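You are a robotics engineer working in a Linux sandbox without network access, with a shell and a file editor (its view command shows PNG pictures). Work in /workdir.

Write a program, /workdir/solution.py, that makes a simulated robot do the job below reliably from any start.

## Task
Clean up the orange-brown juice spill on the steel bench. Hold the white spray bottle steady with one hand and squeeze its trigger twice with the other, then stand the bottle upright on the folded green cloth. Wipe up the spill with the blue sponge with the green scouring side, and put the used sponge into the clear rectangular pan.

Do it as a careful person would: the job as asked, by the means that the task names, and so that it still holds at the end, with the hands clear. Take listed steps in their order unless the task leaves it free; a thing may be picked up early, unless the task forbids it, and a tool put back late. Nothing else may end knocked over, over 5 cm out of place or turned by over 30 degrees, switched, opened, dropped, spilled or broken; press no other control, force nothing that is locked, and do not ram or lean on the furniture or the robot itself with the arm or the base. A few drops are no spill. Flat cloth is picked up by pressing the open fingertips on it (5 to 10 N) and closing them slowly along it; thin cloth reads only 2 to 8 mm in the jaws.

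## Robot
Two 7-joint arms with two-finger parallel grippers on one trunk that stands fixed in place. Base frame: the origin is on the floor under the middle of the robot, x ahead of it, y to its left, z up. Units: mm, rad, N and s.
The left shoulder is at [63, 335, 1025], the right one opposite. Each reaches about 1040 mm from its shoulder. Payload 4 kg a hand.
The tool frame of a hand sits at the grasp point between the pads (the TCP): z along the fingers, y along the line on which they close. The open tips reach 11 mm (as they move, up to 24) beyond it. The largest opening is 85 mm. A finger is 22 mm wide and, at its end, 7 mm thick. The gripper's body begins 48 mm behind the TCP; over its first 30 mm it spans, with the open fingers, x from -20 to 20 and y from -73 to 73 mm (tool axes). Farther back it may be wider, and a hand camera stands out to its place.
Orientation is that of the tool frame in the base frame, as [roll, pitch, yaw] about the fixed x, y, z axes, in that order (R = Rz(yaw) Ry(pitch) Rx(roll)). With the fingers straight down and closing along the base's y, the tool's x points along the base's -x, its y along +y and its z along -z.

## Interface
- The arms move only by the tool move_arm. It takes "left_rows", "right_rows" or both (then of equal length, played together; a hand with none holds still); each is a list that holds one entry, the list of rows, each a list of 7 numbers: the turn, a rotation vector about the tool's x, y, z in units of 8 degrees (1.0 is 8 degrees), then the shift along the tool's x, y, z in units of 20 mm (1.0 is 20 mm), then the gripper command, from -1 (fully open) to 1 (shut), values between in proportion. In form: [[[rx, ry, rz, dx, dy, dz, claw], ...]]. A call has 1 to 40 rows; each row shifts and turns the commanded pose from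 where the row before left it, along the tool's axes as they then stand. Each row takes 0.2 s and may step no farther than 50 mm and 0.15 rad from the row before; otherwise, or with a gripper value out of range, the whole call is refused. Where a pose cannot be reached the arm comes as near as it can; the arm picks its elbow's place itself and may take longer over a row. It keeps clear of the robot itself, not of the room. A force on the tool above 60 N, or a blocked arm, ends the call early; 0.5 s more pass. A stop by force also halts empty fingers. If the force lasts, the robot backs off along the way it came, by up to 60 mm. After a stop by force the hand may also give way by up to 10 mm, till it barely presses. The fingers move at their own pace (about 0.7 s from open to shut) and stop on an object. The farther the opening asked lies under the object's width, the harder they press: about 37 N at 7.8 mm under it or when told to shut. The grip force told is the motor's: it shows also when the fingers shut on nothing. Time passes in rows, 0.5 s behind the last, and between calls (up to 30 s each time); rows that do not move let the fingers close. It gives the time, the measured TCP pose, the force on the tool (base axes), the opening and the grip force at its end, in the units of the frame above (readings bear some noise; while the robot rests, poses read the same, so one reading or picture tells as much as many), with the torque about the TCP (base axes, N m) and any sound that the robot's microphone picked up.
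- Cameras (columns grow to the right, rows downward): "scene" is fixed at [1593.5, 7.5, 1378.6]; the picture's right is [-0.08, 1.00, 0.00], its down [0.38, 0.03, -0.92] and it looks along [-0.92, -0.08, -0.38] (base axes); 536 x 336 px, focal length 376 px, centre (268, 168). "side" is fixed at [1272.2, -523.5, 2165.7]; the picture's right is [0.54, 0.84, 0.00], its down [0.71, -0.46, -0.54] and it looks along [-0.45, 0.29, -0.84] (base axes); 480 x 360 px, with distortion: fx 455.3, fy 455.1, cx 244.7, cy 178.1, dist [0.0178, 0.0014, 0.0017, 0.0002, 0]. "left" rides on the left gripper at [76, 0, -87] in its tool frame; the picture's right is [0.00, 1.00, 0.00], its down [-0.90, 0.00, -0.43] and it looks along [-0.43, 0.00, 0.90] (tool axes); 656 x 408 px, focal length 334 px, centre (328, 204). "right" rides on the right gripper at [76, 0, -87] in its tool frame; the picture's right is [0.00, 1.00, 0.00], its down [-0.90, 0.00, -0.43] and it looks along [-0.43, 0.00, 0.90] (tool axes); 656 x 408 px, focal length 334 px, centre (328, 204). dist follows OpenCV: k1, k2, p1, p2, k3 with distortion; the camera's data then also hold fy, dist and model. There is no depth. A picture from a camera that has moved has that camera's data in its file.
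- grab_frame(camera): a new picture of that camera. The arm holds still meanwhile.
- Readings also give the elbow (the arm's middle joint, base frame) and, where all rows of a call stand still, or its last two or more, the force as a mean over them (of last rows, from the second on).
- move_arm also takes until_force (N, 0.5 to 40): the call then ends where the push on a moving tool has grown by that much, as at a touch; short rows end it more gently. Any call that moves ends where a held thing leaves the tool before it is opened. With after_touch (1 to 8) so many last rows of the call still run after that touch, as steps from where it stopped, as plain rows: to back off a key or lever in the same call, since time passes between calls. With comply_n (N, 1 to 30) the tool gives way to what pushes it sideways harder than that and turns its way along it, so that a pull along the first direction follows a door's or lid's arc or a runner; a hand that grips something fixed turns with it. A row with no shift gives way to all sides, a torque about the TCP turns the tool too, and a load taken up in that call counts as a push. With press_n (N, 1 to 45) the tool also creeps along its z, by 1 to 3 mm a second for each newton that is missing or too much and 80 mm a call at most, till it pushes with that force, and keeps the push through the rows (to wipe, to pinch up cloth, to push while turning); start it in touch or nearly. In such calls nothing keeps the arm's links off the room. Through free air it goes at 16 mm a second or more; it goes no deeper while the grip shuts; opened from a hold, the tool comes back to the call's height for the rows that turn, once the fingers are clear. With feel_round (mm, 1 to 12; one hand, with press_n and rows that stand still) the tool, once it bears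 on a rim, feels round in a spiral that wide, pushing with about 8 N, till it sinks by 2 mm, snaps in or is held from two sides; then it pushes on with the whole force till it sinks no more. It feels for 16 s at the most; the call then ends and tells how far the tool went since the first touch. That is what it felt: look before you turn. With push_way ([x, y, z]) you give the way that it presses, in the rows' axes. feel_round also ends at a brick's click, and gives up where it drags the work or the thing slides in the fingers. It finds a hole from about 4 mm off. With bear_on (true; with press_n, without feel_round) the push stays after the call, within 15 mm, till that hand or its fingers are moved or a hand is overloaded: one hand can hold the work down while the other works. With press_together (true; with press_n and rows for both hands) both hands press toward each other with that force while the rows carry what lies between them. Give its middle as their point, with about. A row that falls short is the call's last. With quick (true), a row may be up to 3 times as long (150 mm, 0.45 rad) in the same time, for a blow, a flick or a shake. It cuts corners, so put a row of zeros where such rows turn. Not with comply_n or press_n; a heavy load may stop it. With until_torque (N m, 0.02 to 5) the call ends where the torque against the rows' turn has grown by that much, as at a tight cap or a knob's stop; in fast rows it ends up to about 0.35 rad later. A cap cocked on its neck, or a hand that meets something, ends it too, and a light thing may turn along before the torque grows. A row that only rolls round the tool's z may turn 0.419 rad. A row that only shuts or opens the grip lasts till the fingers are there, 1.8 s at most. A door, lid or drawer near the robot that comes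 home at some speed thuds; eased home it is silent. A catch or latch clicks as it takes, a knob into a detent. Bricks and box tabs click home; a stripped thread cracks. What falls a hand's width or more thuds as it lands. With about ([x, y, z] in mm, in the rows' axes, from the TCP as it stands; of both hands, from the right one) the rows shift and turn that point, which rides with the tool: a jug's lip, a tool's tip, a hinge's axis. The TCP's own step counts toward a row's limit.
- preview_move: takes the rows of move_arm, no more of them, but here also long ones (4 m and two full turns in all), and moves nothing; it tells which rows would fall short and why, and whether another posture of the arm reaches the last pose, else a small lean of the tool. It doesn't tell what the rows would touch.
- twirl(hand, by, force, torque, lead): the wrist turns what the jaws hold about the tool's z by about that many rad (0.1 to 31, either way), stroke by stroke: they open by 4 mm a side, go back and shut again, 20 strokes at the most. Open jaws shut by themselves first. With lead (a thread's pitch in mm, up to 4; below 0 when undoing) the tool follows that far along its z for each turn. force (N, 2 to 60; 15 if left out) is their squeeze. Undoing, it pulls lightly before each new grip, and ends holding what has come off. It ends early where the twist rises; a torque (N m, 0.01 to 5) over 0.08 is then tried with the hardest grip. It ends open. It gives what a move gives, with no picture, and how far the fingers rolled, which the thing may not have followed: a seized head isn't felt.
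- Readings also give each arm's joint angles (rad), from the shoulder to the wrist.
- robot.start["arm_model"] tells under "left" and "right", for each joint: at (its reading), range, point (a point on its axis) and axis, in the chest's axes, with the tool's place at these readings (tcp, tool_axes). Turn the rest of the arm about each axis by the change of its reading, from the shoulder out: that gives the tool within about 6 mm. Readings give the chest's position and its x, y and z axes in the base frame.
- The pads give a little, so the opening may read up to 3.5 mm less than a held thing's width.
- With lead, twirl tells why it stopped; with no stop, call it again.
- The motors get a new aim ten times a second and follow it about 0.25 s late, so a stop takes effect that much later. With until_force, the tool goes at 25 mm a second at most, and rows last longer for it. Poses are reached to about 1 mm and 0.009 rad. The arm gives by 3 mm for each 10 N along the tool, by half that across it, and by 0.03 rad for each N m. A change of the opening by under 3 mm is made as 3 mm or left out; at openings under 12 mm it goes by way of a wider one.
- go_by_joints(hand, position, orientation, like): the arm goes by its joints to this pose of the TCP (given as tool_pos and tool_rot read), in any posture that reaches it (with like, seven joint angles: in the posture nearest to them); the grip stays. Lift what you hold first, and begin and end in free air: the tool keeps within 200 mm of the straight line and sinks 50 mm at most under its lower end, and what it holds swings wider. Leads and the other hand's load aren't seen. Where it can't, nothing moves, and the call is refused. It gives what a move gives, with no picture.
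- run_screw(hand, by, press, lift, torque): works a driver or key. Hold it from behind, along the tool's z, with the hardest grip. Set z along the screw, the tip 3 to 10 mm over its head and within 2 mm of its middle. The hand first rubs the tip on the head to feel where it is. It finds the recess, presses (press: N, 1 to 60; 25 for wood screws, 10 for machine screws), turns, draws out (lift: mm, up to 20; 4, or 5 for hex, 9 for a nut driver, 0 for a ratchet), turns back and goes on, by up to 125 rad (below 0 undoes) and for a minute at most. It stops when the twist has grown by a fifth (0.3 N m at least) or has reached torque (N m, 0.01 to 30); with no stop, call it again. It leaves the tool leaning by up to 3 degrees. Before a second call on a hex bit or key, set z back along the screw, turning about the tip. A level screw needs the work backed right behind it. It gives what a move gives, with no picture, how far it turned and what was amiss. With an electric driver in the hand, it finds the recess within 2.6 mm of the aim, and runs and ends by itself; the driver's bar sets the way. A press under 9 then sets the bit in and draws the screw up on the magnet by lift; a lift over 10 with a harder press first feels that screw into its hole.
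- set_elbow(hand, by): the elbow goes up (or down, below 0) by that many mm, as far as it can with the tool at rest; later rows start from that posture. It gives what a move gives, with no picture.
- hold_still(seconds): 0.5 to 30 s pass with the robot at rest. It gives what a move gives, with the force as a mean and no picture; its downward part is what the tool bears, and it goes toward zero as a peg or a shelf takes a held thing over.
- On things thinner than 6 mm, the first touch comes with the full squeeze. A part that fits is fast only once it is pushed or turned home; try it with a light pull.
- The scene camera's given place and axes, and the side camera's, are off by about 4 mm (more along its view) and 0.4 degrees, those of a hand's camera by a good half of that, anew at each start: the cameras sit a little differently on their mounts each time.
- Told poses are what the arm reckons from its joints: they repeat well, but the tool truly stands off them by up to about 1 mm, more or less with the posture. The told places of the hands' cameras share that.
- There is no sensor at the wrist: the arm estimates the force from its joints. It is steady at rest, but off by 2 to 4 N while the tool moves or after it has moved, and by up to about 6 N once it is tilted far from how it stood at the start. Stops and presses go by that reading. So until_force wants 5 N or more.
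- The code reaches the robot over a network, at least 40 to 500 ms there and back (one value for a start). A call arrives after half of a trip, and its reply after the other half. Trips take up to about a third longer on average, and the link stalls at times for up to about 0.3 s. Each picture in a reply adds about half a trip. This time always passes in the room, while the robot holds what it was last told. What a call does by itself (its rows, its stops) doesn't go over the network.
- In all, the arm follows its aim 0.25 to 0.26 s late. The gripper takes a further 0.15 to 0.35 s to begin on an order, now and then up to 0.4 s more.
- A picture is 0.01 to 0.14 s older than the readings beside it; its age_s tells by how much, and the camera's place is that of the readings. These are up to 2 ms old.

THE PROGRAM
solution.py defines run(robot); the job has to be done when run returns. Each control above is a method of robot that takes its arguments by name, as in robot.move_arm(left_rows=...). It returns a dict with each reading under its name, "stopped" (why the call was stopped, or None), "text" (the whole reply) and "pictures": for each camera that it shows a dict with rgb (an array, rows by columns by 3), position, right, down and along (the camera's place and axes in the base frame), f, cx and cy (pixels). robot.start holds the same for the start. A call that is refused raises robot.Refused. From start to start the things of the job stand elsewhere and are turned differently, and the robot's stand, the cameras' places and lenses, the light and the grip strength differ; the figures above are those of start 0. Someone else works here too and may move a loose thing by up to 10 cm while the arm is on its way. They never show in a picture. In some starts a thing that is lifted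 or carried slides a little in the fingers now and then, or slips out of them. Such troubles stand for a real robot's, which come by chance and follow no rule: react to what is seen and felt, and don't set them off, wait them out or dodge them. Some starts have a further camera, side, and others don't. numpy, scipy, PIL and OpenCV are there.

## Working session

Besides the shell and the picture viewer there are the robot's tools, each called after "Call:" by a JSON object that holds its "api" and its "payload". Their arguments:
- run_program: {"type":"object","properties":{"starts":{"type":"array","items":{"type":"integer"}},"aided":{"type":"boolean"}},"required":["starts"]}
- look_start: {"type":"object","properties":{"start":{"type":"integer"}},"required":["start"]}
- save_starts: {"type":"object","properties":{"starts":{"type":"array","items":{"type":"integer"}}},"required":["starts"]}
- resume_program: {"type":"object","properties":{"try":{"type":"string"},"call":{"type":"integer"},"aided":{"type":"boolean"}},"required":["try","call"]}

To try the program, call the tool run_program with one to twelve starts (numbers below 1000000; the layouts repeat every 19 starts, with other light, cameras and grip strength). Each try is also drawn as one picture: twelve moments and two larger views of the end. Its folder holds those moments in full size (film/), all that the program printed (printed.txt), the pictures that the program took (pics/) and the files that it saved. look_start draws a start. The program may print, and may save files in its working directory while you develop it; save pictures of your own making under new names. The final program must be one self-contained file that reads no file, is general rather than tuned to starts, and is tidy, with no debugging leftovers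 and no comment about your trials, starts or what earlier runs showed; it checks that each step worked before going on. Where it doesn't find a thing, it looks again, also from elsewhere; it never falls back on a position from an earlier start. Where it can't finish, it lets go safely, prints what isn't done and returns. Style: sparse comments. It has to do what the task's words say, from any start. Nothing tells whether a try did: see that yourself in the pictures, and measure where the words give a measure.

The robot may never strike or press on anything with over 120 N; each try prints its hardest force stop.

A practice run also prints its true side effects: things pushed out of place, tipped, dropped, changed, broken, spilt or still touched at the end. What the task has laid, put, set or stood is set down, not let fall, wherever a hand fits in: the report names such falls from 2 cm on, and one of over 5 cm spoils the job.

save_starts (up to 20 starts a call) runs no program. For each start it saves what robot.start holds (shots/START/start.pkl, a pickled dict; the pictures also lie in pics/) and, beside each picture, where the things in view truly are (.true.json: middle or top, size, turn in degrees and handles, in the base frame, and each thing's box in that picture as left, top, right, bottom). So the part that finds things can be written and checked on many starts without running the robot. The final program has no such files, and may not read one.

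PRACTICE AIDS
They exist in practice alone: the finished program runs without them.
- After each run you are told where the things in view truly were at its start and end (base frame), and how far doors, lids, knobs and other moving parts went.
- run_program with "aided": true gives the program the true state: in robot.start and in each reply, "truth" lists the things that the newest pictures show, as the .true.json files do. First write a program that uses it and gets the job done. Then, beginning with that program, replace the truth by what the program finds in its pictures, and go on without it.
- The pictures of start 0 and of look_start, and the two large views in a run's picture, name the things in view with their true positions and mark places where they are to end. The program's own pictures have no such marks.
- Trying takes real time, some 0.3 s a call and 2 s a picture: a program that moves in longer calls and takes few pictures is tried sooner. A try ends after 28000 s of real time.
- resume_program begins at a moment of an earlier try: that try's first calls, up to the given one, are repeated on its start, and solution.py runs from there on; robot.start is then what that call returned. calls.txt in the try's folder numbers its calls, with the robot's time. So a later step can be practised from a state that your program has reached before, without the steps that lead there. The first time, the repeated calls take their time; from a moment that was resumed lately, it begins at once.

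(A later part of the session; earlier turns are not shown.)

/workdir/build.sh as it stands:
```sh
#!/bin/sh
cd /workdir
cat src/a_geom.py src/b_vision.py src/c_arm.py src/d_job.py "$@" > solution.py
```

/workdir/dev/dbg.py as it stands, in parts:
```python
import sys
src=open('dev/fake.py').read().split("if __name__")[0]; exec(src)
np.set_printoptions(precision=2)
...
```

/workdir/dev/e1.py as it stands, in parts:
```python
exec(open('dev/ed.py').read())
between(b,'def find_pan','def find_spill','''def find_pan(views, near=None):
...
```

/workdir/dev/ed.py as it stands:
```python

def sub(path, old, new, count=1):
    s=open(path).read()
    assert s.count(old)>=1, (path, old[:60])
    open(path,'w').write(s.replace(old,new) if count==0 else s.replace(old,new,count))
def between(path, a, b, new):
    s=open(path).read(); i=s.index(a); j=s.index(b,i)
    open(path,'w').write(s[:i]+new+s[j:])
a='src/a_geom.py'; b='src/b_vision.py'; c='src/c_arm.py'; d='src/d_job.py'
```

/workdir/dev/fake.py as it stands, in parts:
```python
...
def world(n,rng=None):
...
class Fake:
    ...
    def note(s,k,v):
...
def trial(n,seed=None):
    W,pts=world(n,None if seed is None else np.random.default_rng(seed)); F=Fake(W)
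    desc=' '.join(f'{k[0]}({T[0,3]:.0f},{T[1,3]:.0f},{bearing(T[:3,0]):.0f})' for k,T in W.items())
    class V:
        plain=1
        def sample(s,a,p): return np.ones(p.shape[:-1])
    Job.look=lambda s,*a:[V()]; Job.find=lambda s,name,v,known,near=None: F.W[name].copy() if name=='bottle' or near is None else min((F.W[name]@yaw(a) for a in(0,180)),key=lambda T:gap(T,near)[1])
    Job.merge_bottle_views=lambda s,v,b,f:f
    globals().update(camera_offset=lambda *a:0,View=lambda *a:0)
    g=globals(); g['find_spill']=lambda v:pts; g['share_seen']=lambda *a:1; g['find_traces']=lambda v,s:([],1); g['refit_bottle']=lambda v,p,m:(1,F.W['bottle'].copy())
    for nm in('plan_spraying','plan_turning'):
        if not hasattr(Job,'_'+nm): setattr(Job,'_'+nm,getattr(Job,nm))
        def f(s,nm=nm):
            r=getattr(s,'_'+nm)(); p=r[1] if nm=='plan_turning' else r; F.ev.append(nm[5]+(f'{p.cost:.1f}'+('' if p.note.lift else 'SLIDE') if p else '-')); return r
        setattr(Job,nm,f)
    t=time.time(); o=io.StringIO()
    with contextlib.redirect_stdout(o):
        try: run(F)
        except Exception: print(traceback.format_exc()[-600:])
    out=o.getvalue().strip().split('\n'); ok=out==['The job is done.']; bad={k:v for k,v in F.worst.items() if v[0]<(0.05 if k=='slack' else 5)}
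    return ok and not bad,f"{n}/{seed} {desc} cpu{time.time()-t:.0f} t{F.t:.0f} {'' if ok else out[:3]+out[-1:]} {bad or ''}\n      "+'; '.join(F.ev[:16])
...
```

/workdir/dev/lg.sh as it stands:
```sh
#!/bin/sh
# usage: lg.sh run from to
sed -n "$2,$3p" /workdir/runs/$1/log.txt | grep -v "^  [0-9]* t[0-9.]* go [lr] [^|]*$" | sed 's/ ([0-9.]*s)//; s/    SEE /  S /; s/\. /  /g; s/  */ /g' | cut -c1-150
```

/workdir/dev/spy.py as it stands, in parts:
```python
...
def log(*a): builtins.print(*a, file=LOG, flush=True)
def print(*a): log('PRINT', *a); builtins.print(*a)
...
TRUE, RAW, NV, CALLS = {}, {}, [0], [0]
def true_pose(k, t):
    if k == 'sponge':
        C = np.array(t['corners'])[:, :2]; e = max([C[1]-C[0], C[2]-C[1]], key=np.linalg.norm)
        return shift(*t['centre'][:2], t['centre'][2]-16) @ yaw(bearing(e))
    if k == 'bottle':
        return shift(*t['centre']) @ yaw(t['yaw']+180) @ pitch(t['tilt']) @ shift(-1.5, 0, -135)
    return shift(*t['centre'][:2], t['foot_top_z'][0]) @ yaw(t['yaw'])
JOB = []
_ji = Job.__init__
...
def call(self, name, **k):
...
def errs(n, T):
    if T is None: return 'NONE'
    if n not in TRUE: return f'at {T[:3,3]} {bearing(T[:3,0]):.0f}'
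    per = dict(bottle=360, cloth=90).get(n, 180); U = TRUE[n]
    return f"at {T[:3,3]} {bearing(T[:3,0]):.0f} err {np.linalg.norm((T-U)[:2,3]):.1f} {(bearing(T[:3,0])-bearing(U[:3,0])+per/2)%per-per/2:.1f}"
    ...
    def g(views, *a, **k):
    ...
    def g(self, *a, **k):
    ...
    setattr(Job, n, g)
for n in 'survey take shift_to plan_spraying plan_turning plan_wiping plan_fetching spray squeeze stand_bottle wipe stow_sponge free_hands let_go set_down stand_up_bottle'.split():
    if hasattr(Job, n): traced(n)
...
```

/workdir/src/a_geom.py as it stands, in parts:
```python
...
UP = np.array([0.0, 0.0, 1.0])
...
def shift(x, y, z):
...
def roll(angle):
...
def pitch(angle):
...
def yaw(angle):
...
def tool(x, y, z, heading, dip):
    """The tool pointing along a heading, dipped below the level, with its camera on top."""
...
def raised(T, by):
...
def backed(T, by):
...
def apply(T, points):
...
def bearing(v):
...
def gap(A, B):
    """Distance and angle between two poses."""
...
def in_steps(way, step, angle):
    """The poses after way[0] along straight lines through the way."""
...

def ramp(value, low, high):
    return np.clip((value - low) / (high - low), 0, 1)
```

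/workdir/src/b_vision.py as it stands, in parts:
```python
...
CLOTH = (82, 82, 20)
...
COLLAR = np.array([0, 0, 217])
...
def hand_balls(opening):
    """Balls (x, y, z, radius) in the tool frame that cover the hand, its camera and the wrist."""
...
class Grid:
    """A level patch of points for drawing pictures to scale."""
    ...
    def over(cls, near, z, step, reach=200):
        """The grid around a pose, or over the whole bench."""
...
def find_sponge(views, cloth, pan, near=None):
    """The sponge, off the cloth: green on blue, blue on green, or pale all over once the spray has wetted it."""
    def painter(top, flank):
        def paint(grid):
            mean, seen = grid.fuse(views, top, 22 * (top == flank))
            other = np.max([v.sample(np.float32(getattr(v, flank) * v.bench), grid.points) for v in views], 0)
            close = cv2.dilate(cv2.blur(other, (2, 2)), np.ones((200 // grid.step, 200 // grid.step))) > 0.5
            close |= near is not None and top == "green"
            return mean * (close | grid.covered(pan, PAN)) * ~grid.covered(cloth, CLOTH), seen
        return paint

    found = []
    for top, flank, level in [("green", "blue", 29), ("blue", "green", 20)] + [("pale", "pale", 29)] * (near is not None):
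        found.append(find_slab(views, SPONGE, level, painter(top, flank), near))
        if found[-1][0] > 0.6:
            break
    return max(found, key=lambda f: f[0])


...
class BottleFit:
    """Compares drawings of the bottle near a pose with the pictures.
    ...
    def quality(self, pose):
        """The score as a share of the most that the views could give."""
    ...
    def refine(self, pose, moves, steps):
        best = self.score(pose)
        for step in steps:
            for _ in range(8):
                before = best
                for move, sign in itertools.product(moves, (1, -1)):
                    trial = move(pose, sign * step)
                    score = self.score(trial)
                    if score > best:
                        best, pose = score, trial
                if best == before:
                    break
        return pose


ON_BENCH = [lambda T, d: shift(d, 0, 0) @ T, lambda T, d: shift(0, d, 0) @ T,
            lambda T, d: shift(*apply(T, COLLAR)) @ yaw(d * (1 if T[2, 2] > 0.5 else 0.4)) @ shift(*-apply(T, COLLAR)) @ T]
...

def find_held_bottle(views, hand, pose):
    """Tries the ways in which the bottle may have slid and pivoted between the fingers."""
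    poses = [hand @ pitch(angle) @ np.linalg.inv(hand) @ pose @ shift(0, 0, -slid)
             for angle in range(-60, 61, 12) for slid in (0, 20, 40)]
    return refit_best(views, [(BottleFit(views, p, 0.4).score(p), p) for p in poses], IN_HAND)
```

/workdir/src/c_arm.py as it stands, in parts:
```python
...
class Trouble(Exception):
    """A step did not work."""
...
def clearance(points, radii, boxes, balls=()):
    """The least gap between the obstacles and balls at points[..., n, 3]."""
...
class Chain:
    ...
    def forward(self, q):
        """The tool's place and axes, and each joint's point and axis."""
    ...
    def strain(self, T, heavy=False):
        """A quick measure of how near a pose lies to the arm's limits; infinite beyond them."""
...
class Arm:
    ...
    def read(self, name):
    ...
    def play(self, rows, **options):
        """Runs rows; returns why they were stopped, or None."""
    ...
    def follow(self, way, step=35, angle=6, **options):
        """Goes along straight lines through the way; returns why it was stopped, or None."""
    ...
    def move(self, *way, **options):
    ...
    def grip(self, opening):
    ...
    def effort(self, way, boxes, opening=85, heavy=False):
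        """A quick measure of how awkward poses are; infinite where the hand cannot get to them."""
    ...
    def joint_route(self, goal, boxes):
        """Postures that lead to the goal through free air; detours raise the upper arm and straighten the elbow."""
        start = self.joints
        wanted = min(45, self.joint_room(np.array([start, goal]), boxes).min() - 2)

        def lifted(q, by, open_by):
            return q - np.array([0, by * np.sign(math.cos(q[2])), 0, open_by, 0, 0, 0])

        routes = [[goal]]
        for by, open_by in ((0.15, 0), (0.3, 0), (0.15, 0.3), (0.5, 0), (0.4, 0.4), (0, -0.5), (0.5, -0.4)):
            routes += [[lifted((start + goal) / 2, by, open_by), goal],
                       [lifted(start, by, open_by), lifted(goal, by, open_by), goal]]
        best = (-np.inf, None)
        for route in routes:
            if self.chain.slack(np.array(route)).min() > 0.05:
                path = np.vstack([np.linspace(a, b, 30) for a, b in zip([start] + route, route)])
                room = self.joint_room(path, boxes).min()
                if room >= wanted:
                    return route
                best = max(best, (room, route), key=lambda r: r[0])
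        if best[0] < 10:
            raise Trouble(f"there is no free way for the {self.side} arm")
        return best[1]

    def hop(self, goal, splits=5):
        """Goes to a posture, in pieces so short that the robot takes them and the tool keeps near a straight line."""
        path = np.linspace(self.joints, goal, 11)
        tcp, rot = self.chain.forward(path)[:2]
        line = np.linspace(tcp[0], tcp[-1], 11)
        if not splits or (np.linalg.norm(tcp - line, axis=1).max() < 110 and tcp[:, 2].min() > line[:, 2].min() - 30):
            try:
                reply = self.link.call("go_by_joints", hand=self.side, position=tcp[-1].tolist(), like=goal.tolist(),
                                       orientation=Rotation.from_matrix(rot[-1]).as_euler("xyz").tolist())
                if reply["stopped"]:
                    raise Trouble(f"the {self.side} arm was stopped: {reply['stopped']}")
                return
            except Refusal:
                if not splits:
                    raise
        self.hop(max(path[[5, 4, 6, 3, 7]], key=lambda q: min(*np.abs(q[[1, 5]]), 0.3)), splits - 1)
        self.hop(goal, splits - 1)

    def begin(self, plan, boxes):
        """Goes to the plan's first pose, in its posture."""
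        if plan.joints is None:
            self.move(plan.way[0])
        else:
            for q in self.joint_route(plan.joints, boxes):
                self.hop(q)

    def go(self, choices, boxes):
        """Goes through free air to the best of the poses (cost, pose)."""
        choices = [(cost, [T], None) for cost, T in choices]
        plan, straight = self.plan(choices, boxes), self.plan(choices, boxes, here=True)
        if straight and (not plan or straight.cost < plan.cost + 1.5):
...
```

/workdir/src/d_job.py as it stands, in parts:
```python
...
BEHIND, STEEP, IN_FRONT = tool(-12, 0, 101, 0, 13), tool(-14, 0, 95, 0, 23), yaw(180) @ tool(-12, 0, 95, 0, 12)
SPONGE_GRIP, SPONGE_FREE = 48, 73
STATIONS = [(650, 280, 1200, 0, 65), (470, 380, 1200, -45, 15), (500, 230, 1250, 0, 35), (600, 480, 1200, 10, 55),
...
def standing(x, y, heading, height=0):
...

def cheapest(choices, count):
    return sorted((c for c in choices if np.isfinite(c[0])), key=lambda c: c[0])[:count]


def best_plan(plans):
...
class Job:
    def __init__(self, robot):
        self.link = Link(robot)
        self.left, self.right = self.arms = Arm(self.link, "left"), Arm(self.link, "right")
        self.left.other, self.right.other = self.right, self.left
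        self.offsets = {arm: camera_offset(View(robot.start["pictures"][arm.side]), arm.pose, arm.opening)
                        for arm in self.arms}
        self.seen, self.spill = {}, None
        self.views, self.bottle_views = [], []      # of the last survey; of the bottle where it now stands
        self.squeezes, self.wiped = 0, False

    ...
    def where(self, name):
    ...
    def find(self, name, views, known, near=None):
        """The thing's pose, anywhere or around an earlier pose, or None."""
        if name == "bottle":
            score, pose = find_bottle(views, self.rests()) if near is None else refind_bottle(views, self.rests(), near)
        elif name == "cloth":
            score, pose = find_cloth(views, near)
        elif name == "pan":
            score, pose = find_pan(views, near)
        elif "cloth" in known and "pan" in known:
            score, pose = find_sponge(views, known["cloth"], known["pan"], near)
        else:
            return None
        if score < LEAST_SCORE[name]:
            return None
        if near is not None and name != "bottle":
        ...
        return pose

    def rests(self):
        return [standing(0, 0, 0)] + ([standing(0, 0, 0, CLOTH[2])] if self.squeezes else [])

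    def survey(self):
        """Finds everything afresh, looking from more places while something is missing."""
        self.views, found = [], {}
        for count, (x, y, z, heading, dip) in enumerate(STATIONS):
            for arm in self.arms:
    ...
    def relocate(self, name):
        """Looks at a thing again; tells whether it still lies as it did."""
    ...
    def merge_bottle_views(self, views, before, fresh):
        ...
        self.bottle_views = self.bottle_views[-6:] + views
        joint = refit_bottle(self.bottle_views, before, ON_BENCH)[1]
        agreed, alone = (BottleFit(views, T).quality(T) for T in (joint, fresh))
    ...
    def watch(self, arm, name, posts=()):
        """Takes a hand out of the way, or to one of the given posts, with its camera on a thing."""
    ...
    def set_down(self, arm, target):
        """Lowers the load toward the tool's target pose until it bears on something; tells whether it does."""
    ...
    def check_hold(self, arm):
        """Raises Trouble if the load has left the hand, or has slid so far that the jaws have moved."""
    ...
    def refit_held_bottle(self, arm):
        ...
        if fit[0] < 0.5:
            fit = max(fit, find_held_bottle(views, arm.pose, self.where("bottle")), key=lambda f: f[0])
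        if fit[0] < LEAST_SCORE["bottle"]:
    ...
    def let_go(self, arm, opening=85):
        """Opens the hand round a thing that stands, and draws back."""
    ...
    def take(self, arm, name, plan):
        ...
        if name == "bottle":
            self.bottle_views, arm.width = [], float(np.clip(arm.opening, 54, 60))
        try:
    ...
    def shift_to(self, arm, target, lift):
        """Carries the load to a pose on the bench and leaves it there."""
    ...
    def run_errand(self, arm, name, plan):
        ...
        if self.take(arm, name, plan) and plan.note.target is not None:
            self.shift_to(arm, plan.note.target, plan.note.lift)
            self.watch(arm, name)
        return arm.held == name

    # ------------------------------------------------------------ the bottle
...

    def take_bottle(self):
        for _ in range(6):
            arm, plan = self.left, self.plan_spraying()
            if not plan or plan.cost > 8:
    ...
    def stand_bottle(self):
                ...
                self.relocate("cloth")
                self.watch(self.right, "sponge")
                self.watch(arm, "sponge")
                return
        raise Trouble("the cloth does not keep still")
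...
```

```bash
cd /workdir && cat > dev/t.py <<'E'
exec(open('dev/ed.py').read())
between(b,"ON_BENCH = [","def find_held_bottle(",'''def lies(bottle):
    return bottle[2, 2] < 0.4


def spun(bottle, angle):
    """The bottle turned about the plumb line through its collar."""
    collar = apply(bottle, COLLAR)
    return shift(*collar) @ yaw(angle) @ shift(*-collar) @ bottle


SLIDES = [lambda T, d: shift(d, 0, 0) @ T, lambda T, d: shift(0, d, 0) @ T]
STANDING = SLIDES + [spun]
LYING = SLIDES + [lambda T, d: spun(T, d / 3), raised, lambda T, d: T @ roll(d / 3)]
IN_HAND = [lambda T, d: T @ shift(d, 0, 0), lambda T, d: T @ shift(0, 0, d),
           lambda T, d: T @ shift(*COLLAR) @ pitch(d / 2) @ shift(*-COLLAR)]


def refit_bottle(views, pose, moves=None):
    """The quality and pose of the fit that the moves lead to; without any, the bottle keeps its way of resting."""
    fit = BottleFit(views, pose)
    pose = fit.refine(pose, moves, (4, 2, 1, 0.5))
    return fit.quality(pose), pose


def refit_best(views, guesses, moves=None):
    """The quality and pose of the best fit that one of the guesses (score, pose) leads to."""
    found = []
    for _, pose in sorted(guesses, key=lambda g: -g[0])[:10]:
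        fit = BottleFit(views, pose, 0.4)
        pose = fit.refine(pose, moves, (12, 6, 3))
        found.append((fit.score(pose), pose))
    return refit_bottle(views, best_of(found)[1], moves) if found else (0, None)


def find_bottle(views, rest, near=None):
    """Tries a way of resting at the places where the views agree on something green at the collar's height."""
    collar, guesses = apply(rest, COLLAR), []
    grid = Grid.over(near, collar[2], 4, 360)
    seen = sum(v.sample(v.clear, grid.points) for v in views)
    hint = sum(v.sample(cv2.dilate(v.green, np.ones((5, 5))), grid.points) for v in views) / np.sqrt(seen + 0.5)
    hint = ndimage.gaussian_filter(hint, 1.5) - ndimage.gaussian_filter(hint, 9)
    peaks = np.argwhere((hint == ndimage.maximum_filter(hint, 7)) & (hint > 0.05))
    for i, j in sorted(peaks, key=lambda p: -hint[tuple(p)])[:40 if lies(rest) else 16]:
        pose = shift(*(grid.points[i, j] - collar)) @ rest
        fit = BottleFit(views, pose, 0.4, 260 if lies(rest) else 40)
        poses = [spun(pose, angle) for angle in range(0, 360, 10 if lies(rest) else 20)]
        guesses += [(fit.score(p), p) for p in poses]
    return refit_best(views, guesses)


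def refind_bottle(views, rests, near):
    """Tries an earlier pose, then all places and headings around it, as its collar may be hidden."""
    kept = refit_bottle(views, near)
    if kept[0] > 0.45 and gap(kept[1], near)[0] < 10:
        return kept
    fit = BottleFit(views, near, 0.3, 150)
    poses = [shift(x, y, 0) @ spun(near, angle) for x, y in itertools.product(range(-112, 113, 14), repeat=2)
             for angle in range(-60, 61, 30) if math.hypot(x, y) < 115]
    shifted = refit_best(views, [(fit.score(p), p) for p in poses])
    return best_of([kept, shifted] + [find_bottle(views, rest, near) for rest in rests])


''')
sub(b,"for move, sign in itertools.product(moves, (1, -1)):","for move, sign in itertools.product(moves or (LYING if lies(pose) else STANDING), (1, -1)):")
sub(b,"for slid in (0, 20, 40)]","for slid in range(0, 101, 20)]")
sub(b,"    return max(found, key=lambda f: f[0])\n","    return best_of(found)\n")
sub(a,"def ramp(value",'''def best_of(found):
    """The pair (score, result) with the highest score."""
    return max(found, key=lambda f: f[0])


def ramp(value''')
sub(c,"best = max(best, (room, route), key=lambda r: r[0])","best = best_of([best, (room, route)])")
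between(c,"    def hop(","    def go(",'''    def hop(self, goal, splits=5):
        """Goes to a posture in pieces that keep the tool near a straight line; tells whether the arm took each."""
        path = np.linspace(self.joints, goal, 11)
        tcp, rot = self.chain.forward(path)[:2]
        line = np.linspace(tcp[0], tcp[-1], 11)
        straight = np.linalg.norm(tcp - line, axis=1).max() < 110 and tcp[:, 2].min() > line[:, 2].min() - 30
        if straight or not splits:
            try:
                reply = self.link.call("go_by_joints", hand=self.side, position=tcp[-1].tolist(), like=goal.tolist(),
                                       orientation=Rotation.from_matrix(rot[-1]).as_euler("xyz").tolist())
                if reply["stopped"]:
                    raise Trouble(f"the {self.side} arm was stopped: {reply['stopped']}")
                return np.abs(self.joints - goal).max() < 0.3
            except Refusal:
                if not splits:
                    raise
        middle = max(path[[5, 4, 6, 3, 7]], key=lambda q: min(*np.abs(q[[1, 5]]), 0.3))
        return self.hop(middle, splits - 1) and self.hop(goal, splits - 1)

    def begin(self, plan, boxes):
        """Goes to the plan's first pose, in its posture."""
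        if plan.joints is None:
            self.move(plan.way[0])
            return
        for _ in range(4):
            if all(self.hop(q) for q in self.joint_route(plan.joints, boxes)) or max(gap(self.pose, plan.way[0])) < 5:
                return
        raise Trouble(f"the {self.side} arm did not take its posture")

''')
between(d,'''        if name == "bottle":
            score, pose = find_bottle''','''        elif name == "cloth":''','''        if name == "bottle" and near is None:
            score, pose = best_of(find_bottle(views, rest) for rest in self.rests())
        elif name == "bottle":
            score, pose = refind_bottle(views, self.rests(), near)
''')
between(d,"    def rests(self):","    def survey(",'''    def rests(self):
        """The ways in which the bottle may rest by now."""
        fallen = [standing(0, 0, 0, 28) @ roll(side) for side in (90, -90)]
        return [standing(0, 0, 0)] + [standing(0, 0, 0, CLOTH[2])] * (self.squeezes > 0) + fallen * self.lifted

''')
sub(d,"self.squeezes, self.wiped = 0, False","self.squeezes, self.lifted, self.wiped = 0, False, False")
sub(d,"self.bottle_views, arm.width = [], float(","self.bottle_views, self.lifted, arm.width = [], True, float(")
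sub(d,"refit_bottle(self.bottle_views, before, ON_BENCH)","refit_bottle(self.bottle_views, before)")
sub(d,"fit = max(fit, find_held_bottle(views, arm.pose, self.where(\"bottle\")), key=lambda f: f[0])","fit = best_of([fit, find_held_bottle(views, arm.pose, self.where(\"bottle\"))])")
sub(d,'''            self.shift_to(arm, plan.note.target, plan.note.lift)
            self.watch(arm, name)
''','''            self.shift_to(arm, plan.note.target, plan.note.lift)
        if not arm.held:
            self.watch(arm, name)
''')
sub(d,'''                self.watch(self.right, "sponge")
                self.watch(arm, "sponge")
''','''                self.watch(self.right, "pan")
                self.watch(arm, "sponge")
                self.relocate("pan")
''')
sub(d,"SPONGE_GRIP, SPONGE_FREE = 48, 73","SPONGE_GRIP, SPONGE_FREE, NECK_FREE = 48, 73, 48       # openings")
sub(d,"def cheapest(",'''def righting_way(bottle, turned):
    """The hand's way down to the lying bottle's neck, round the edge of its base until it stands, and back."""
    edge = shift(*bottle[:3, 3] - 28 * UP) @ yaw(bearing(bottle[:3, 2]))
    tilts = np.linspace(math.degrees(math.asin(bottle[2, 2])), 90, 10)
    arc = [raised(edge, 4 * ramp(k, 0, 3)) @ yaw(turned * ramp(k, 1, 6)) @ pitch(-tilt) @ tool(188, 0, 30, 0, 90)
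           for k, tilt in enumerate(tilts)]
    return [raised(arc[0], 170), *arc, backed(arc[-1], 100)]


def cheapest(''')
sub(d,'''    def take_bottle(self):
        for _ in range(6):
''','''    def right_bottle(self):
        """Stands the fallen bottle up again."""
        before, boxes = self.seen["bottle"], self.boxes("bottle", "cloth")
        ways = [(turned, righting_way(before, turned)) for turned in range(-150, 151, 15)]
        arm, plan = best_plan((arm, arm.plan([(abs(turned) / 45 + arm.effort(way, boxes, NECK_FREE), way, turned)
                                              for turned, way in ways], boxes, NECK_FREE)) for arm in self.arms)
        if not plan:
            raise Trouble("the fallen bottle is out of reach")
        self.watch(arm.other, "bottle")
        arm.grip(NECK_FREE)
        arm.begin(plan, self.boxes())
        if self.relocate("bottle"):
            way = righting_way(self.seen["bottle"], plan.note)
            arm.move(raised(way[1], 60))
            arm.follow(way[1:2], step=5, until_force=8)
            arm.grip(0)
            arm.held, arm.hold, arm.width = "bottle", np.linalg.inv(arm.pose) @ self.seen["bottle"], arm.opening
            self.bottle_views = []
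            self.check_hold(arm)
            self.carry(arm, *way[2:-1])
            self.set_down(arm, raised(way[-2], -4))
            self.let_go(arm, NECK_FREE)
            self.relocate("bottle")
        self.watch(arm, "bottle")

    def take_bottle(self):
        for _ in range(8):
            if lies(self.seen["bottle"]):
                self.right_bottle()
                continue
''')
sub('dev/fake.py',"g['refit_bottle']=lambda v,p,m:","g['refit_bottle']=lambda v,p,m=None:")
sub('dev/spy.py',"set_down stand_up_bottle","set_down right_bottle put_aside")
sub('dev/spy.py',"""return shift(*t['centre']) @ yaw(t['yaw']+180) @ pitch(t['tilt']) @ shift(-1.5, 0, -135)""","""if t['tilt'] > 60: log('   lying', t)
        return shift(*t['centre']) @ yaw(t['yaw']+180) @ pitch(t['tilt']) @ shift(-1.5, 0, -135)""")
sub('dev/spy.py',"if t['tilt'] > 60: log('   lying', t)","if t['tilt'] > 60 and not LY: LY.append(1); log('   lying', t)")
sub('dev/spy.py',"JOB = []","JOB = []; LY = []")
sub('dev/spy.py',"    if n not in TRUE:","""    if n == 'bottle' and lies(T): return f"LYING centre {apply(T, (1.5, 0, 135))} true {RAW[n]['centre']} axis {bearing(T[:3,2]):.0f} up {T[2,1:3].round(2).tolist()}"
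    if n not in TRUE:""")
E
python dev/t.py; cat > dev/drop.py <<'E'

_carry = Job.carry
DROPPED = []
def carry(self, arm, *way):
    tilt = math.degrees(math.acos(min(1, (way[-1] @ arm.hold)[2, 2])))
    if arm.held == 'bottle' and tilt > 30 and not DROPPED:
        DROPPED.append(1); rng = np.random.default_rng(int(abs(self.seen['pan'][1, 3]) * 10))
        _carry(self, arm, *way[:-1]); part = in_steps([way[-2], way[-1]], 22, 4); k = int(rng.integers(5, len(part)))
        _carry(self, arm, part[k]); shut = rng.random() < 0.7; log('DROP at', 4 * (k + 1), shut)
        rows = [[0] * 6 + [1 - 2 * 64 / 85]] * 2 + [[0] * 6 + [1]] * 5 if shut else [[0] * 6 + [-1]] * 6
        arm.play(rows)
        if not shut: arm.grip(0)
        self.check_hold(arm)
    _carry(self, arm, *way)
Job.carry = carry
E
./build.sh dev/spy.py dev/drop.py; python dev/fake.py 0 3 11 | grep -v "^    "
```

```text
0/None b(619,17,-106) s(662,171,172) c(713,416,-141) p(672,-497,-33) cpu3 t149  
3/None b(649,229,6) s(704,71,157) c(671,434,-165) p(749,-336,-88) cpu6 t188  
11/None b(624,105,-57) s(770,5,136) c(667,572,-161) p(720,-409,91) cpu3 t152  
3 of 3
```

Call:
{"api": "run_program", "payload": {"starts": [38,39,53,49], "aided": true}}

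```text
start 38: the program ran to its end; ended at 135 s after 53 calls; force stops 0; side effects: spray cleaner tipped; spray cleaner was dropped, not set down; sponge was laid on the spill, not wiped over it; spray bottle was let fall 15 cm into its place; picture: runs/021_start38/film.png
truly, at the start (base frame, mm): spray bottle middle [619.0, 17.0, 935.0], turned 74.0 degrees; spray bottle trigger middle [609.0, -18.0, 1025.0], turned to -0.0 degrees (shut 0.0, open 20.0); folded cleaning cloth middle [713.0, 416.0, 810.0], turned -141.0 degrees; sponge middle [662.0, 171.0, 816.0]; returns pan middle [672.0, -497.0, 850.0], turned -33.0 degrees
truly, at the end (base frame, mm): spray bottle middle [791.0, 78.0, 827.0], turned -18.0 degrees; spray bottle trigger middle [729.0, 3.0, 825.0], turned to -0.0 degrees (shut 0.0, open 20.0); folded cleaning cloth middle [713.0, 416.0, 810.0], turned -141.0 degrees; sponge middle [646.0, 166.0, 816.0]; returns pan middle [672.0, -497.0, 850.0], turned -33.0 degrees
truly, parts that move: spray bottle trigger turns from 0 (shut) to 20 (open) degrees: -0 at the start, -0 to -0 on the way, -0 at the end; thermometer button slides from 0 (shut) to 3 (open) mm: -0 at the start, -0 to -0 on the way, -0 at the end; sealer switch turns from -22 (shut) to 22 (open) degrees: -22 at the start, -22 to -22 on the way, -22 at the end
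Trouble: the bottle is not in the hand.
Trouble: the fallen bottle is out of reach.
Trouble: the fallen bottle is out of reach.
Trouble: the fallen bottle is out of reach.
Not done: squeezing the trigger twice; standing the bottle on the cloth; wiping up the spill; putting the sponge into the pan.

start 39: the program ran to its end; ended at 142 s after 54 calls; force stops 0; side effects: spray cleaner tipped; spray cleaner was dropped, not set down; sponge was laid on the spill, not wiped over it; spray bottle was let fall 12 cm into its place; picture: runs/021_start39/film.png
truly, at the start (base frame, mm): spray bottle middle [676.0, 152.0, 935.0], turned 92.0 degrees; spray bottle trigger middle [678.0, 116.0, 1025.0], turned to -0.0 degrees (shut 0.0, open 20.0); folded cleaning cloth middle [772.0, 398.0, 810.0], turned 176.0 degrees; sponge middle [659.0, -231.0, 816.0]; returns pan middle [749.0, -454.0, 850.0], turned -111.0 degrees
truly, at the end (base frame, mm): spray bottle middle [733.0, 6.0, 853.0], turned 105.0 degrees; spray bottle trigger middle [757.0, -81.0, 818.0], turned to -0.0 degrees (shut 0.0, open 20.0); folded cleaning cloth middle [772.0, 398.0, 810.0], turned 176.0 degrees; sponge middle [659.0, -231.0, 816.0]; returns pan middle [749.0, -454.0, 850.0], turned -111.0 degrees
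truly, parts that move: spray bottle trigger turns from 0 (shut) to 20 (open) degrees: -0 at the start, -0 to -0 on the way, -0 at the end; thermometer button slides from 0 (shut) to 3 (open) mm: -0 at the start, -0 to -0 on the way, -0 at the end
Trouble: the bottle is not in the hand.
Trouble: the fallen bottle is out of reach.
Trouble: the fallen bottle is out of reach.
Trouble: the fallen bottle is out of reach.
Not done: squeezing the trigger twice; standing the bottle on the cloth; wiping up the spill; putting the sponge into the pan.

start 53: the program ran to its end; ended at 393 s after 153 calls; force stops 0; side effects: none; picture: runs/021_start53/film.png
truly, at the start (base frame, mm): spray bottle middle [698.0, -25.0, 935.0], turned -148.0 degrees; spray bottle trigger middle [729.0, -5.0, 1025.0], turned to -0.0 degrees (shut 0.0, open 20.0); folded cleaning cloth middle [662.0, 345.0, 810.0], turned 107.0 degrees; sponge middle [629.0, -174.0, 816.0]; returns pan middle [759.0, -346.0, 850.0], turned -9.0 degrees
truly, at the end (base frame, mm): spray bottle middle [660.0, 342.0, 955.0], turned 135.0 degrees; spray bottle trigger middle [686.0, 316.0, 1045.0], turned to -0.0 degrees (shut 0.0, open 20.0); folded cleaning cloth middle [662.0, 345.0, 810.0], turned 107.0 degrees; sponge middle [761.0, -347.0, 820.0]; returns pan middle [759.0, -347.0, 850.0], turned -9.0 degrees; thermometer button middle [935.0, -7.0, 819.0], slid to -0.0 (shut 0.0, open 3.0); probe thermometer middle [935.0, -86.0, 809.0], turned -90.0 degrees; fresh cut alpine reserve wedge middle [932.0, 169.0, 816.0], turned 100.0 degrees
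truly, parts that move: spray bottle trigger turns from 0 (shut) to 20 (open) degrees: -0 at the start, -0 to 20 on the way, -0 at the end; printer switch turns from -22 (shut) to 22 (open) degrees: -22 at the start, -22 to -22 on the way, -22 at the end; thermometer button slides from 0 (shut) to 3 (open) mm: -0 at the start, -0 to -0 on the way, -0 at the end; print button slides from 0 (shut) to 3 (open) mm: -0 at the start, -0 to -0 on the way, -0 at the end; sealer switch turns from -22 (shut) to 22 (open) degrees: -22 at the start, -22 to -22 on the way, -22 at the end; deli scale tare button slides from 0 (shut) to 2 (open) mm: -0 at the start, -0 to -0 on the way, -0 at the end
Trouble: the bottle has slid in the hand.
Taking it again: the bottle is not in the hand.
The job is done.

start 49: the program ran to its end; ended at 168 s after 61 calls; force stops 0; side effects: spray cleaner tipped; spray cleaner was dropped, not set down; sponge was laid on the spill, not wiped over it; picture: runs/021_start49/film.png
truly, at the start (base frame, mm): spray bottle middle [624.0, 105.0, 935.0], turned 123.0 degrees; spray bottle trigger middle [645.0, 74.0, 1025.0], turned to -0.0 degrees (shut 0.0, open 20.0); folded cleaning cloth middle [667.0, 572.0, 810.0], turned -161.0 degrees; sponge middle [770.0, 5.0, 816.0]; returns pan middle [720.0, -409.0, 850.0], turned 91.0 degrees
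truly, at the end (base frame, mm): spray bottle middle [714.0, 89.0, 827.0], turned -10.0 degrees; spray bottle trigger middle [662.0, 6.0, 825.0], turned to -0.0 degrees (shut 0.0, open 20.0); folded cleaning cloth middle [667.0, 572.0, 810.0], turned -161.0 degrees; sponge middle [763.0, -34.0, 833.0]; returns pan middle [720.0, -409.0, 850.0], turned 91.0 degrees
truly, parts that move: spray bottle trigger turns from 0 (shut) to 20 (open) degrees: -0 at the start, -0 to -0 on the way, -0 at the end; thermometer button slides from 0 (shut) to 3 (open) mm: -0 at the start, -0 to -0 on the way, -0 at the end; sealer switch turns from -22 (shut) to 22 (open) degrees: -22 at the start, -22 to -22 on the way, -22 at the end
Trouble: the bottle is not in the hand.
Trouble: the fallen bottle is out of reach.
Trouble: the fallen bottle is out of reach.
Trouble: the fallen bottle is out of reach.
Not done: squeezing the trigger twice; standing the bottle on the cloth; wiping up the spill; putting the sponge into the pan.
```

```bash
cd /workdir && for s in 38 39 49; do echo == $s; grep -h "DROP\|lying\|LYING\|find_bottle\|find_sponge" runs/021_start$s/log.txt | sed 's/  */ /g' | cut -c1-260 | head -7; done; n=$(grep -n DROP runs/021_start53/log.txt | cut -d: -f1); dev/lg.sh 021_start53 $n $((n+22)); python - <<'E'
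import cv2,glob,numpy as np
ims=[]
for s in (38,39,49):
    f=sorted(glob.glob(f'runs/021_start{s}/film/*'))
    im=cv2.imread(f'runs/021_start{s}/film.png'); ims.append(im[600:1000,0:640])
cv2.imwrite('dev/m1.png',np.vstack([np.hstack(ims[:2]),np.hstack([ims[2],0*ims[2]])]))
E
```

```text
== 38
 SEE find_bottle bottle v[0, 1, 2, 3] q0.59 at [619. 21.5 800. ] -105 err 3.1 1.0 (0.9s)
 SEE find_sponge sponge v[0, 1, 2, 3] q0.72 at [662. 171. 800.] 171 err 0.0 -0.7 (0.2s)
 SEE refind_bottle bottle v[4, 5] q0.68 at [619.5 22.5 800. ] -106 err 4.1 0.0 (0.0s)
 SEE refind_bottle bottle v[6, 7] q0.66 at [619. 19.5 800. ] -104 err 1.1 2.0 (0.0s)
DROP at 40 False
 lying {'name': 'spray bottle', 'centre': [792.0, 78.0, 827.0], 'size': [111.0, 58.0, 270.0], 'yaw': -18.0, 'tilt': 91, 'foot_top_z': [796.0, 859.0]}
 SEE find_bottle bottle v[8, 9, 10, 11] q0.13 at [ 751.5 -524. 800. ] -76 err 584.9 -58.0 (0.7s)
== 39
 SEE find_bottle bottle v[0, 1, 2, 3] q0.56 at [676.5 157. 800. ] -88 err 3.5 0.5 (0.8s)
 SEE find_sponge sponge v[0, 1, 2, 3] q0.78 at [ 659. -231. 800.] 84 err 0.0 0.4 (0.2s)
 SEE refind_bottle bottle v[4, 5] q0.69 at [676.5 155. 800. ] -89 err 1.6 -1.0 (0.1s)
 SEE refind_bottle bottle v[6, 7] q0.69 at [676.5 156. 800. ] -90 err 2.6 -1.5 (0.0s)
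DROP at 48 False
 lying {'name': 'spray bottle', 'centre': [733.0, 6.0, 853.0], 'size': [111.0, 58.0, 270.0], 'yaw': 105.0, 'tilt': 89, 'foot_top_z': [795.0, 911.0]}
 SEE find_bottle bottle v[8, 9, 10, 11] q-0.06 at [632.5 60. 800. ] -106 err 100.7 -31.0 (0.8s)
== 49
 SEE find_bottle bottle v[0, 1, 2, 3] q0.51 at [622. 108. 800.] -57 err 2.1 0.0 (0.8s)
 SEE find_sponge sponge v[0, 1, 2, 3] q0.82 at [770. 7. 800.] 136 err 2.0 0.1 (0.2s)
 SEE refind_bottle bottle v[4, 5] q0.56 at [623. 109. 800.] -57 err 2.7 0.5 (0.1s)
 SEE refind_bottle bottle v[6, 7] q0.58 at [622.5 109. 800. ] -58 err 2.8 -0.5 (0.0s)
DROP at 28 True
 lying {'name': 'spray bottle', 'centre': [714.0, 89.0, 827.0], 'size': [111.0, 58.0, 270.0], 'yaw': -10.0, 'tilt': 91, 'foot_top_z': [795.0, 860.0]}
 SEE find_bottle bottle v[8, 9, 10, 11] q0.04 at [ 719.5 -522. 800. ] -83 err 601.2 -73.0 (0.7s)sed: -e expression #1, char 4: unexpected ','
```

View /workdir/dev/m1.png

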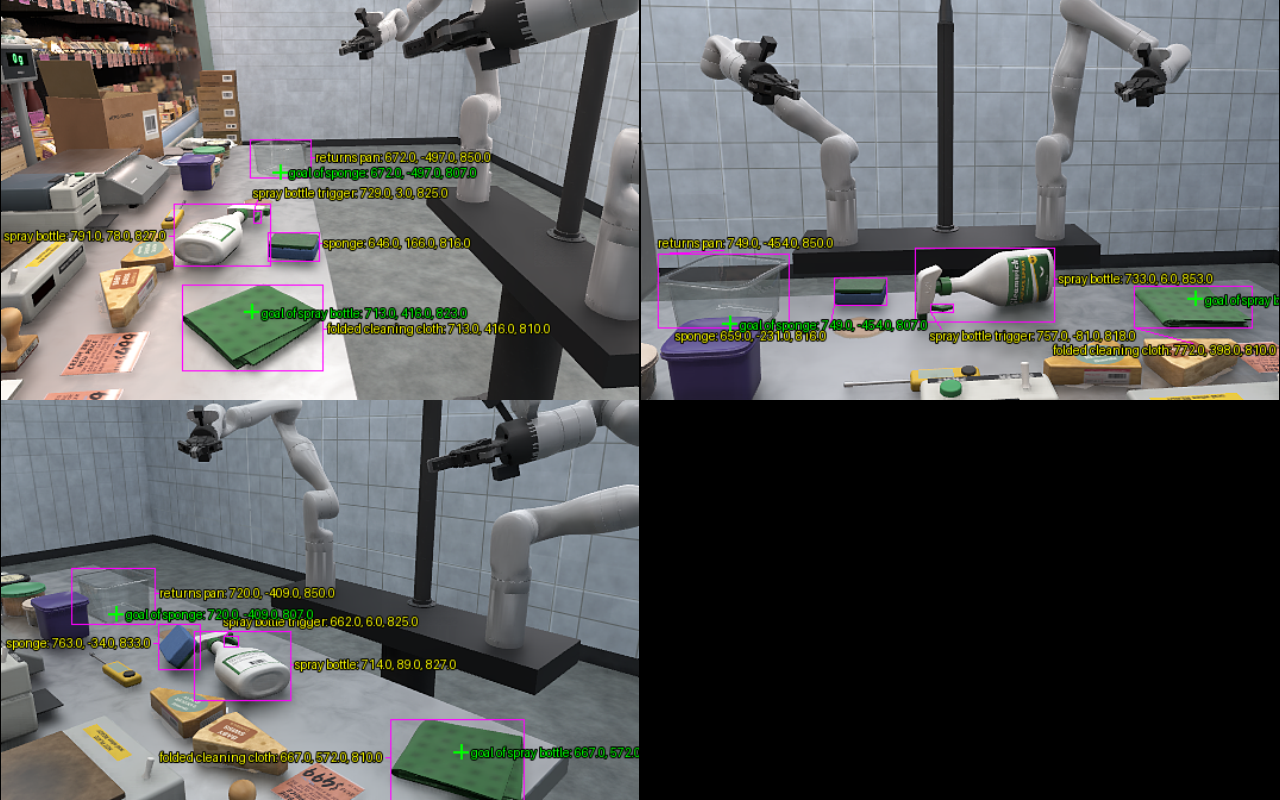

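```bash
cd /workdir && for s in 38 39 49; do echo == $s; sed -n '/DROP/,$p' runs/021_start$s/log.txt | grep -h "LYING\|find_sponge" | sed 's/  */ /g' | cut -c1-200 | head -3; done; grep -n "PRINT" runs/021_start53/log.txt; n=$(grep -n "PRINT Trouble" runs/021_start53/log.txt | cut -d: -f1); dev/lg.sh 021_start53 $((n-5)) $((n+12))
```

```text
== 38
 SEE find_bottle bottle v[8, 9, 10, 11] q0.35 LYING centre [674.9 247.5 803.4] true [791.0, 78.0, 827.0] axis 68 up [1.0, 0.02] (2.7s)
 SEE find_bottle bottle v[8, 9, 10, 11] q0.56 LYING centre [791.5 78.6 827.4] true [791.0, 78.0, 827.0] axis -108 up [-1.0, -0.01] (2.8s)
 SEE find_sponge sponge v[8, 9, 10, 11] q0.75 at [646. 166. 800.] 165 err 0.0 -0.2 (0.2s)
== 39
 SEE find_bottle bottle v[8, 9, 10, 11] q0.35 LYING centre [ 886.8 -746.9 847.8] true [733.0, 6.0, 853.0] axis 28 up [0.99, 0.14] (2.5s)
 SEE find_bottle bottle v[8, 9, 10, 11] q0.09 LYING centre [775. 516.1 817.4] true [733.0, 6.0, 853.0] axis -50 up [-1.0, 0.07] (2.7s)
 SEE find_sponge sponge v[8, 9, 10, 11] q0.78 at [ 659. -231. 800.] 84 err 0.0 0.4 (0.2s)
== 49
 SEE find_bottle bottle v[8, 9, 10, 11] q0.51 LYING centre [713.1 91.2 828.4] true [714.0, 89.0, 827.0] axis -99 up [-1.0, -0.01] (2.2s)
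 SEE find_sponge sponge v[8, 9, 10, 11] q0.49 at [764. -31. 800.] 72 err 3.2 -0.4 (0.4s)
 SEE find_sponge sponge v[8, 9, 10, 11] q0.49 at [764. -31. 800.] 72 err 3.2 -0.4 (0.3s)
34:PRINT Trouble: the bottle has slid in the hand.
82:PRINT Taking it again: the bottle is not in the hand.
184:PRINT The job is done.
 23 t65.6 mo7 l [686 -35 901] F[-6 2 1] w85.1 g0.0 
 24 t68.0 mo1 l [685 -34 900] F[-6 2 1] w56.1 g42.2 
 25 t70.3 mo3 l [686 -35 951] F[-6 1 -6] w56.1 g42.5 | bottle [700 -27 986] y-148 t0 lev1695 
> spray
 26 t72.5 mo30 l [690 28 956] F[-4 -2 3] w45.2 g26.3 | bottle [695 29 937] y-160 t10 lev1447 row 6 (left hand): the held thing left the tool
PRINT Trouble: the bottle has slid in the hand.
> free_hands
 27 t73.8 mo2 r [ 470 -380 1200] F[ 4 -3 -2] w0.0 g34.7 
 S refit_bottle bottle v[8] q0.09 at [710.6 32.8 810.3] 10 err 38.6 -9.6
 S refit_bottle bottle v[8] q0.14 at [712.6 33.2 810.7] 10 err 40.6 -9.7
> put_aside left
 29 t76.7 mo1 l [690 28 956] F[-5 -1 3] w44.9 g42.9 lev1447 
> shift_to left
 30 t78.0 mo2 l [710 57 956] F[-5 -4 6] w44.9 g42.9 | bottle [715 58 937] y-161 t10 lev1445 
 31 t79.1 mo1 l [712 60 956] F[-6 -2 6] w44.9 g43.0 | bottle [716 61 937] y-161 t9 lev1446 
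> set_down left
 32 t80.7 mo17 l [712 60 956] F[-5 2 3] w44.9 g42.7 lev1448 row 4 (left hand): TOUCH
 33 t82.3 mo17 l [712 60 956] F[-4 0 2] w44.6 g43.2 lev1446 row 4 (left hand): TOUCH
```

```bash
cd /workdir && cat > dev/t1.py <<'E'
import sys
sys.argv=['x']
exec(open('dev/fake.py').read().split("if __name__")[0])
globals().update(camera_offset=lambda *a:0,View=lambda *a:0)
W,pts=world(0); F=Fake(W); J=Job(F); J.seen=dict(W)
for arm in J.arms: arm.go([(0,tool(470,arm.out*380,1200,-45*arm.out,15))],J.boxes())
B=shift(791,78,828)@yaw(-108)@pitch(90)@yaw(90)@shift(0,0,-135); J.seen['bottle']=B; print(B)
boxes=J.boxes('bottle','cloth')
for arm in J.arms:
  for t in range(-60,151,30):
    way=righting_way(B,t); hand=hand_balls(48)
    print(arm.side,t,'strain',np.array([arm.chain.strain(T) for T in way]),'room',np.array([clearance(apply(T,hand[:,:3]),hand[:,3],boxes) for T in way]).min().round(),arm.plan([(0,way,0)],boxes,48) is not None)
E
python dev/t1.py
```

```text
[[  1.    0.   -0.3 832.7]
 [ -0.3   0.   -1.  206.4]
 [ -0.    1.    0.  828. ]
 [  0.    0.    0.    1. ]]
left -60 strain [inf inf inf inf inf inf inf inf inf inf inf inf] room 72.0 False
left -30 strain [inf inf inf inf inf inf inf inf inf inf inf inf] room 84.0 False
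left 0 strain [inf inf inf inf inf inf inf inf inf inf inf inf] room 85.0 False
left 30 strain [inf inf inf inf inf inf inf inf inf inf inf inf] room 85.0 False
left 60 strain [inf inf inf inf inf inf 1.5 0.  0.  0.  0.  0. ] room 85.0 False
left 90 strain [inf inf inf inf inf inf 0.  0.  0.  0.  0.  0.2] room 85.0 False
left 120 strain [inf inf inf inf inf inf  0.  0.  0.  0.  0.  0.] room 85.0 False
left 150 strain [inf inf inf inf inf 2.  0.  0.1 0.  0.  0.  0. ] room 85.0 False
right -60 strain [inf inf inf inf inf inf inf inf inf inf inf inf] room 72.0 False
right -30 strain [inf inf inf inf inf inf inf inf inf inf inf inf] room 84.0 False
right 0 strain [inf inf inf inf inf inf inf inf inf inf inf inf] room 85.0 False
right 30 strain [inf inf inf inf inf inf inf inf inf inf inf inf] room 85.0 False
right 60 strain [inf inf inf inf inf inf inf inf inf inf inf inf] room 85.0 False
right 90 strain [inf inf inf inf inf inf inf inf inf inf inf inf] room 85.0 False
right 120 strain [inf inf inf inf inf inf inf inf 1.6 0.  0.  0. ] room 85.0 False
right 150 strain [inf inf inf inf inf inf inf inf 0.5 0.  0.  0. ] room 85.0 False
```

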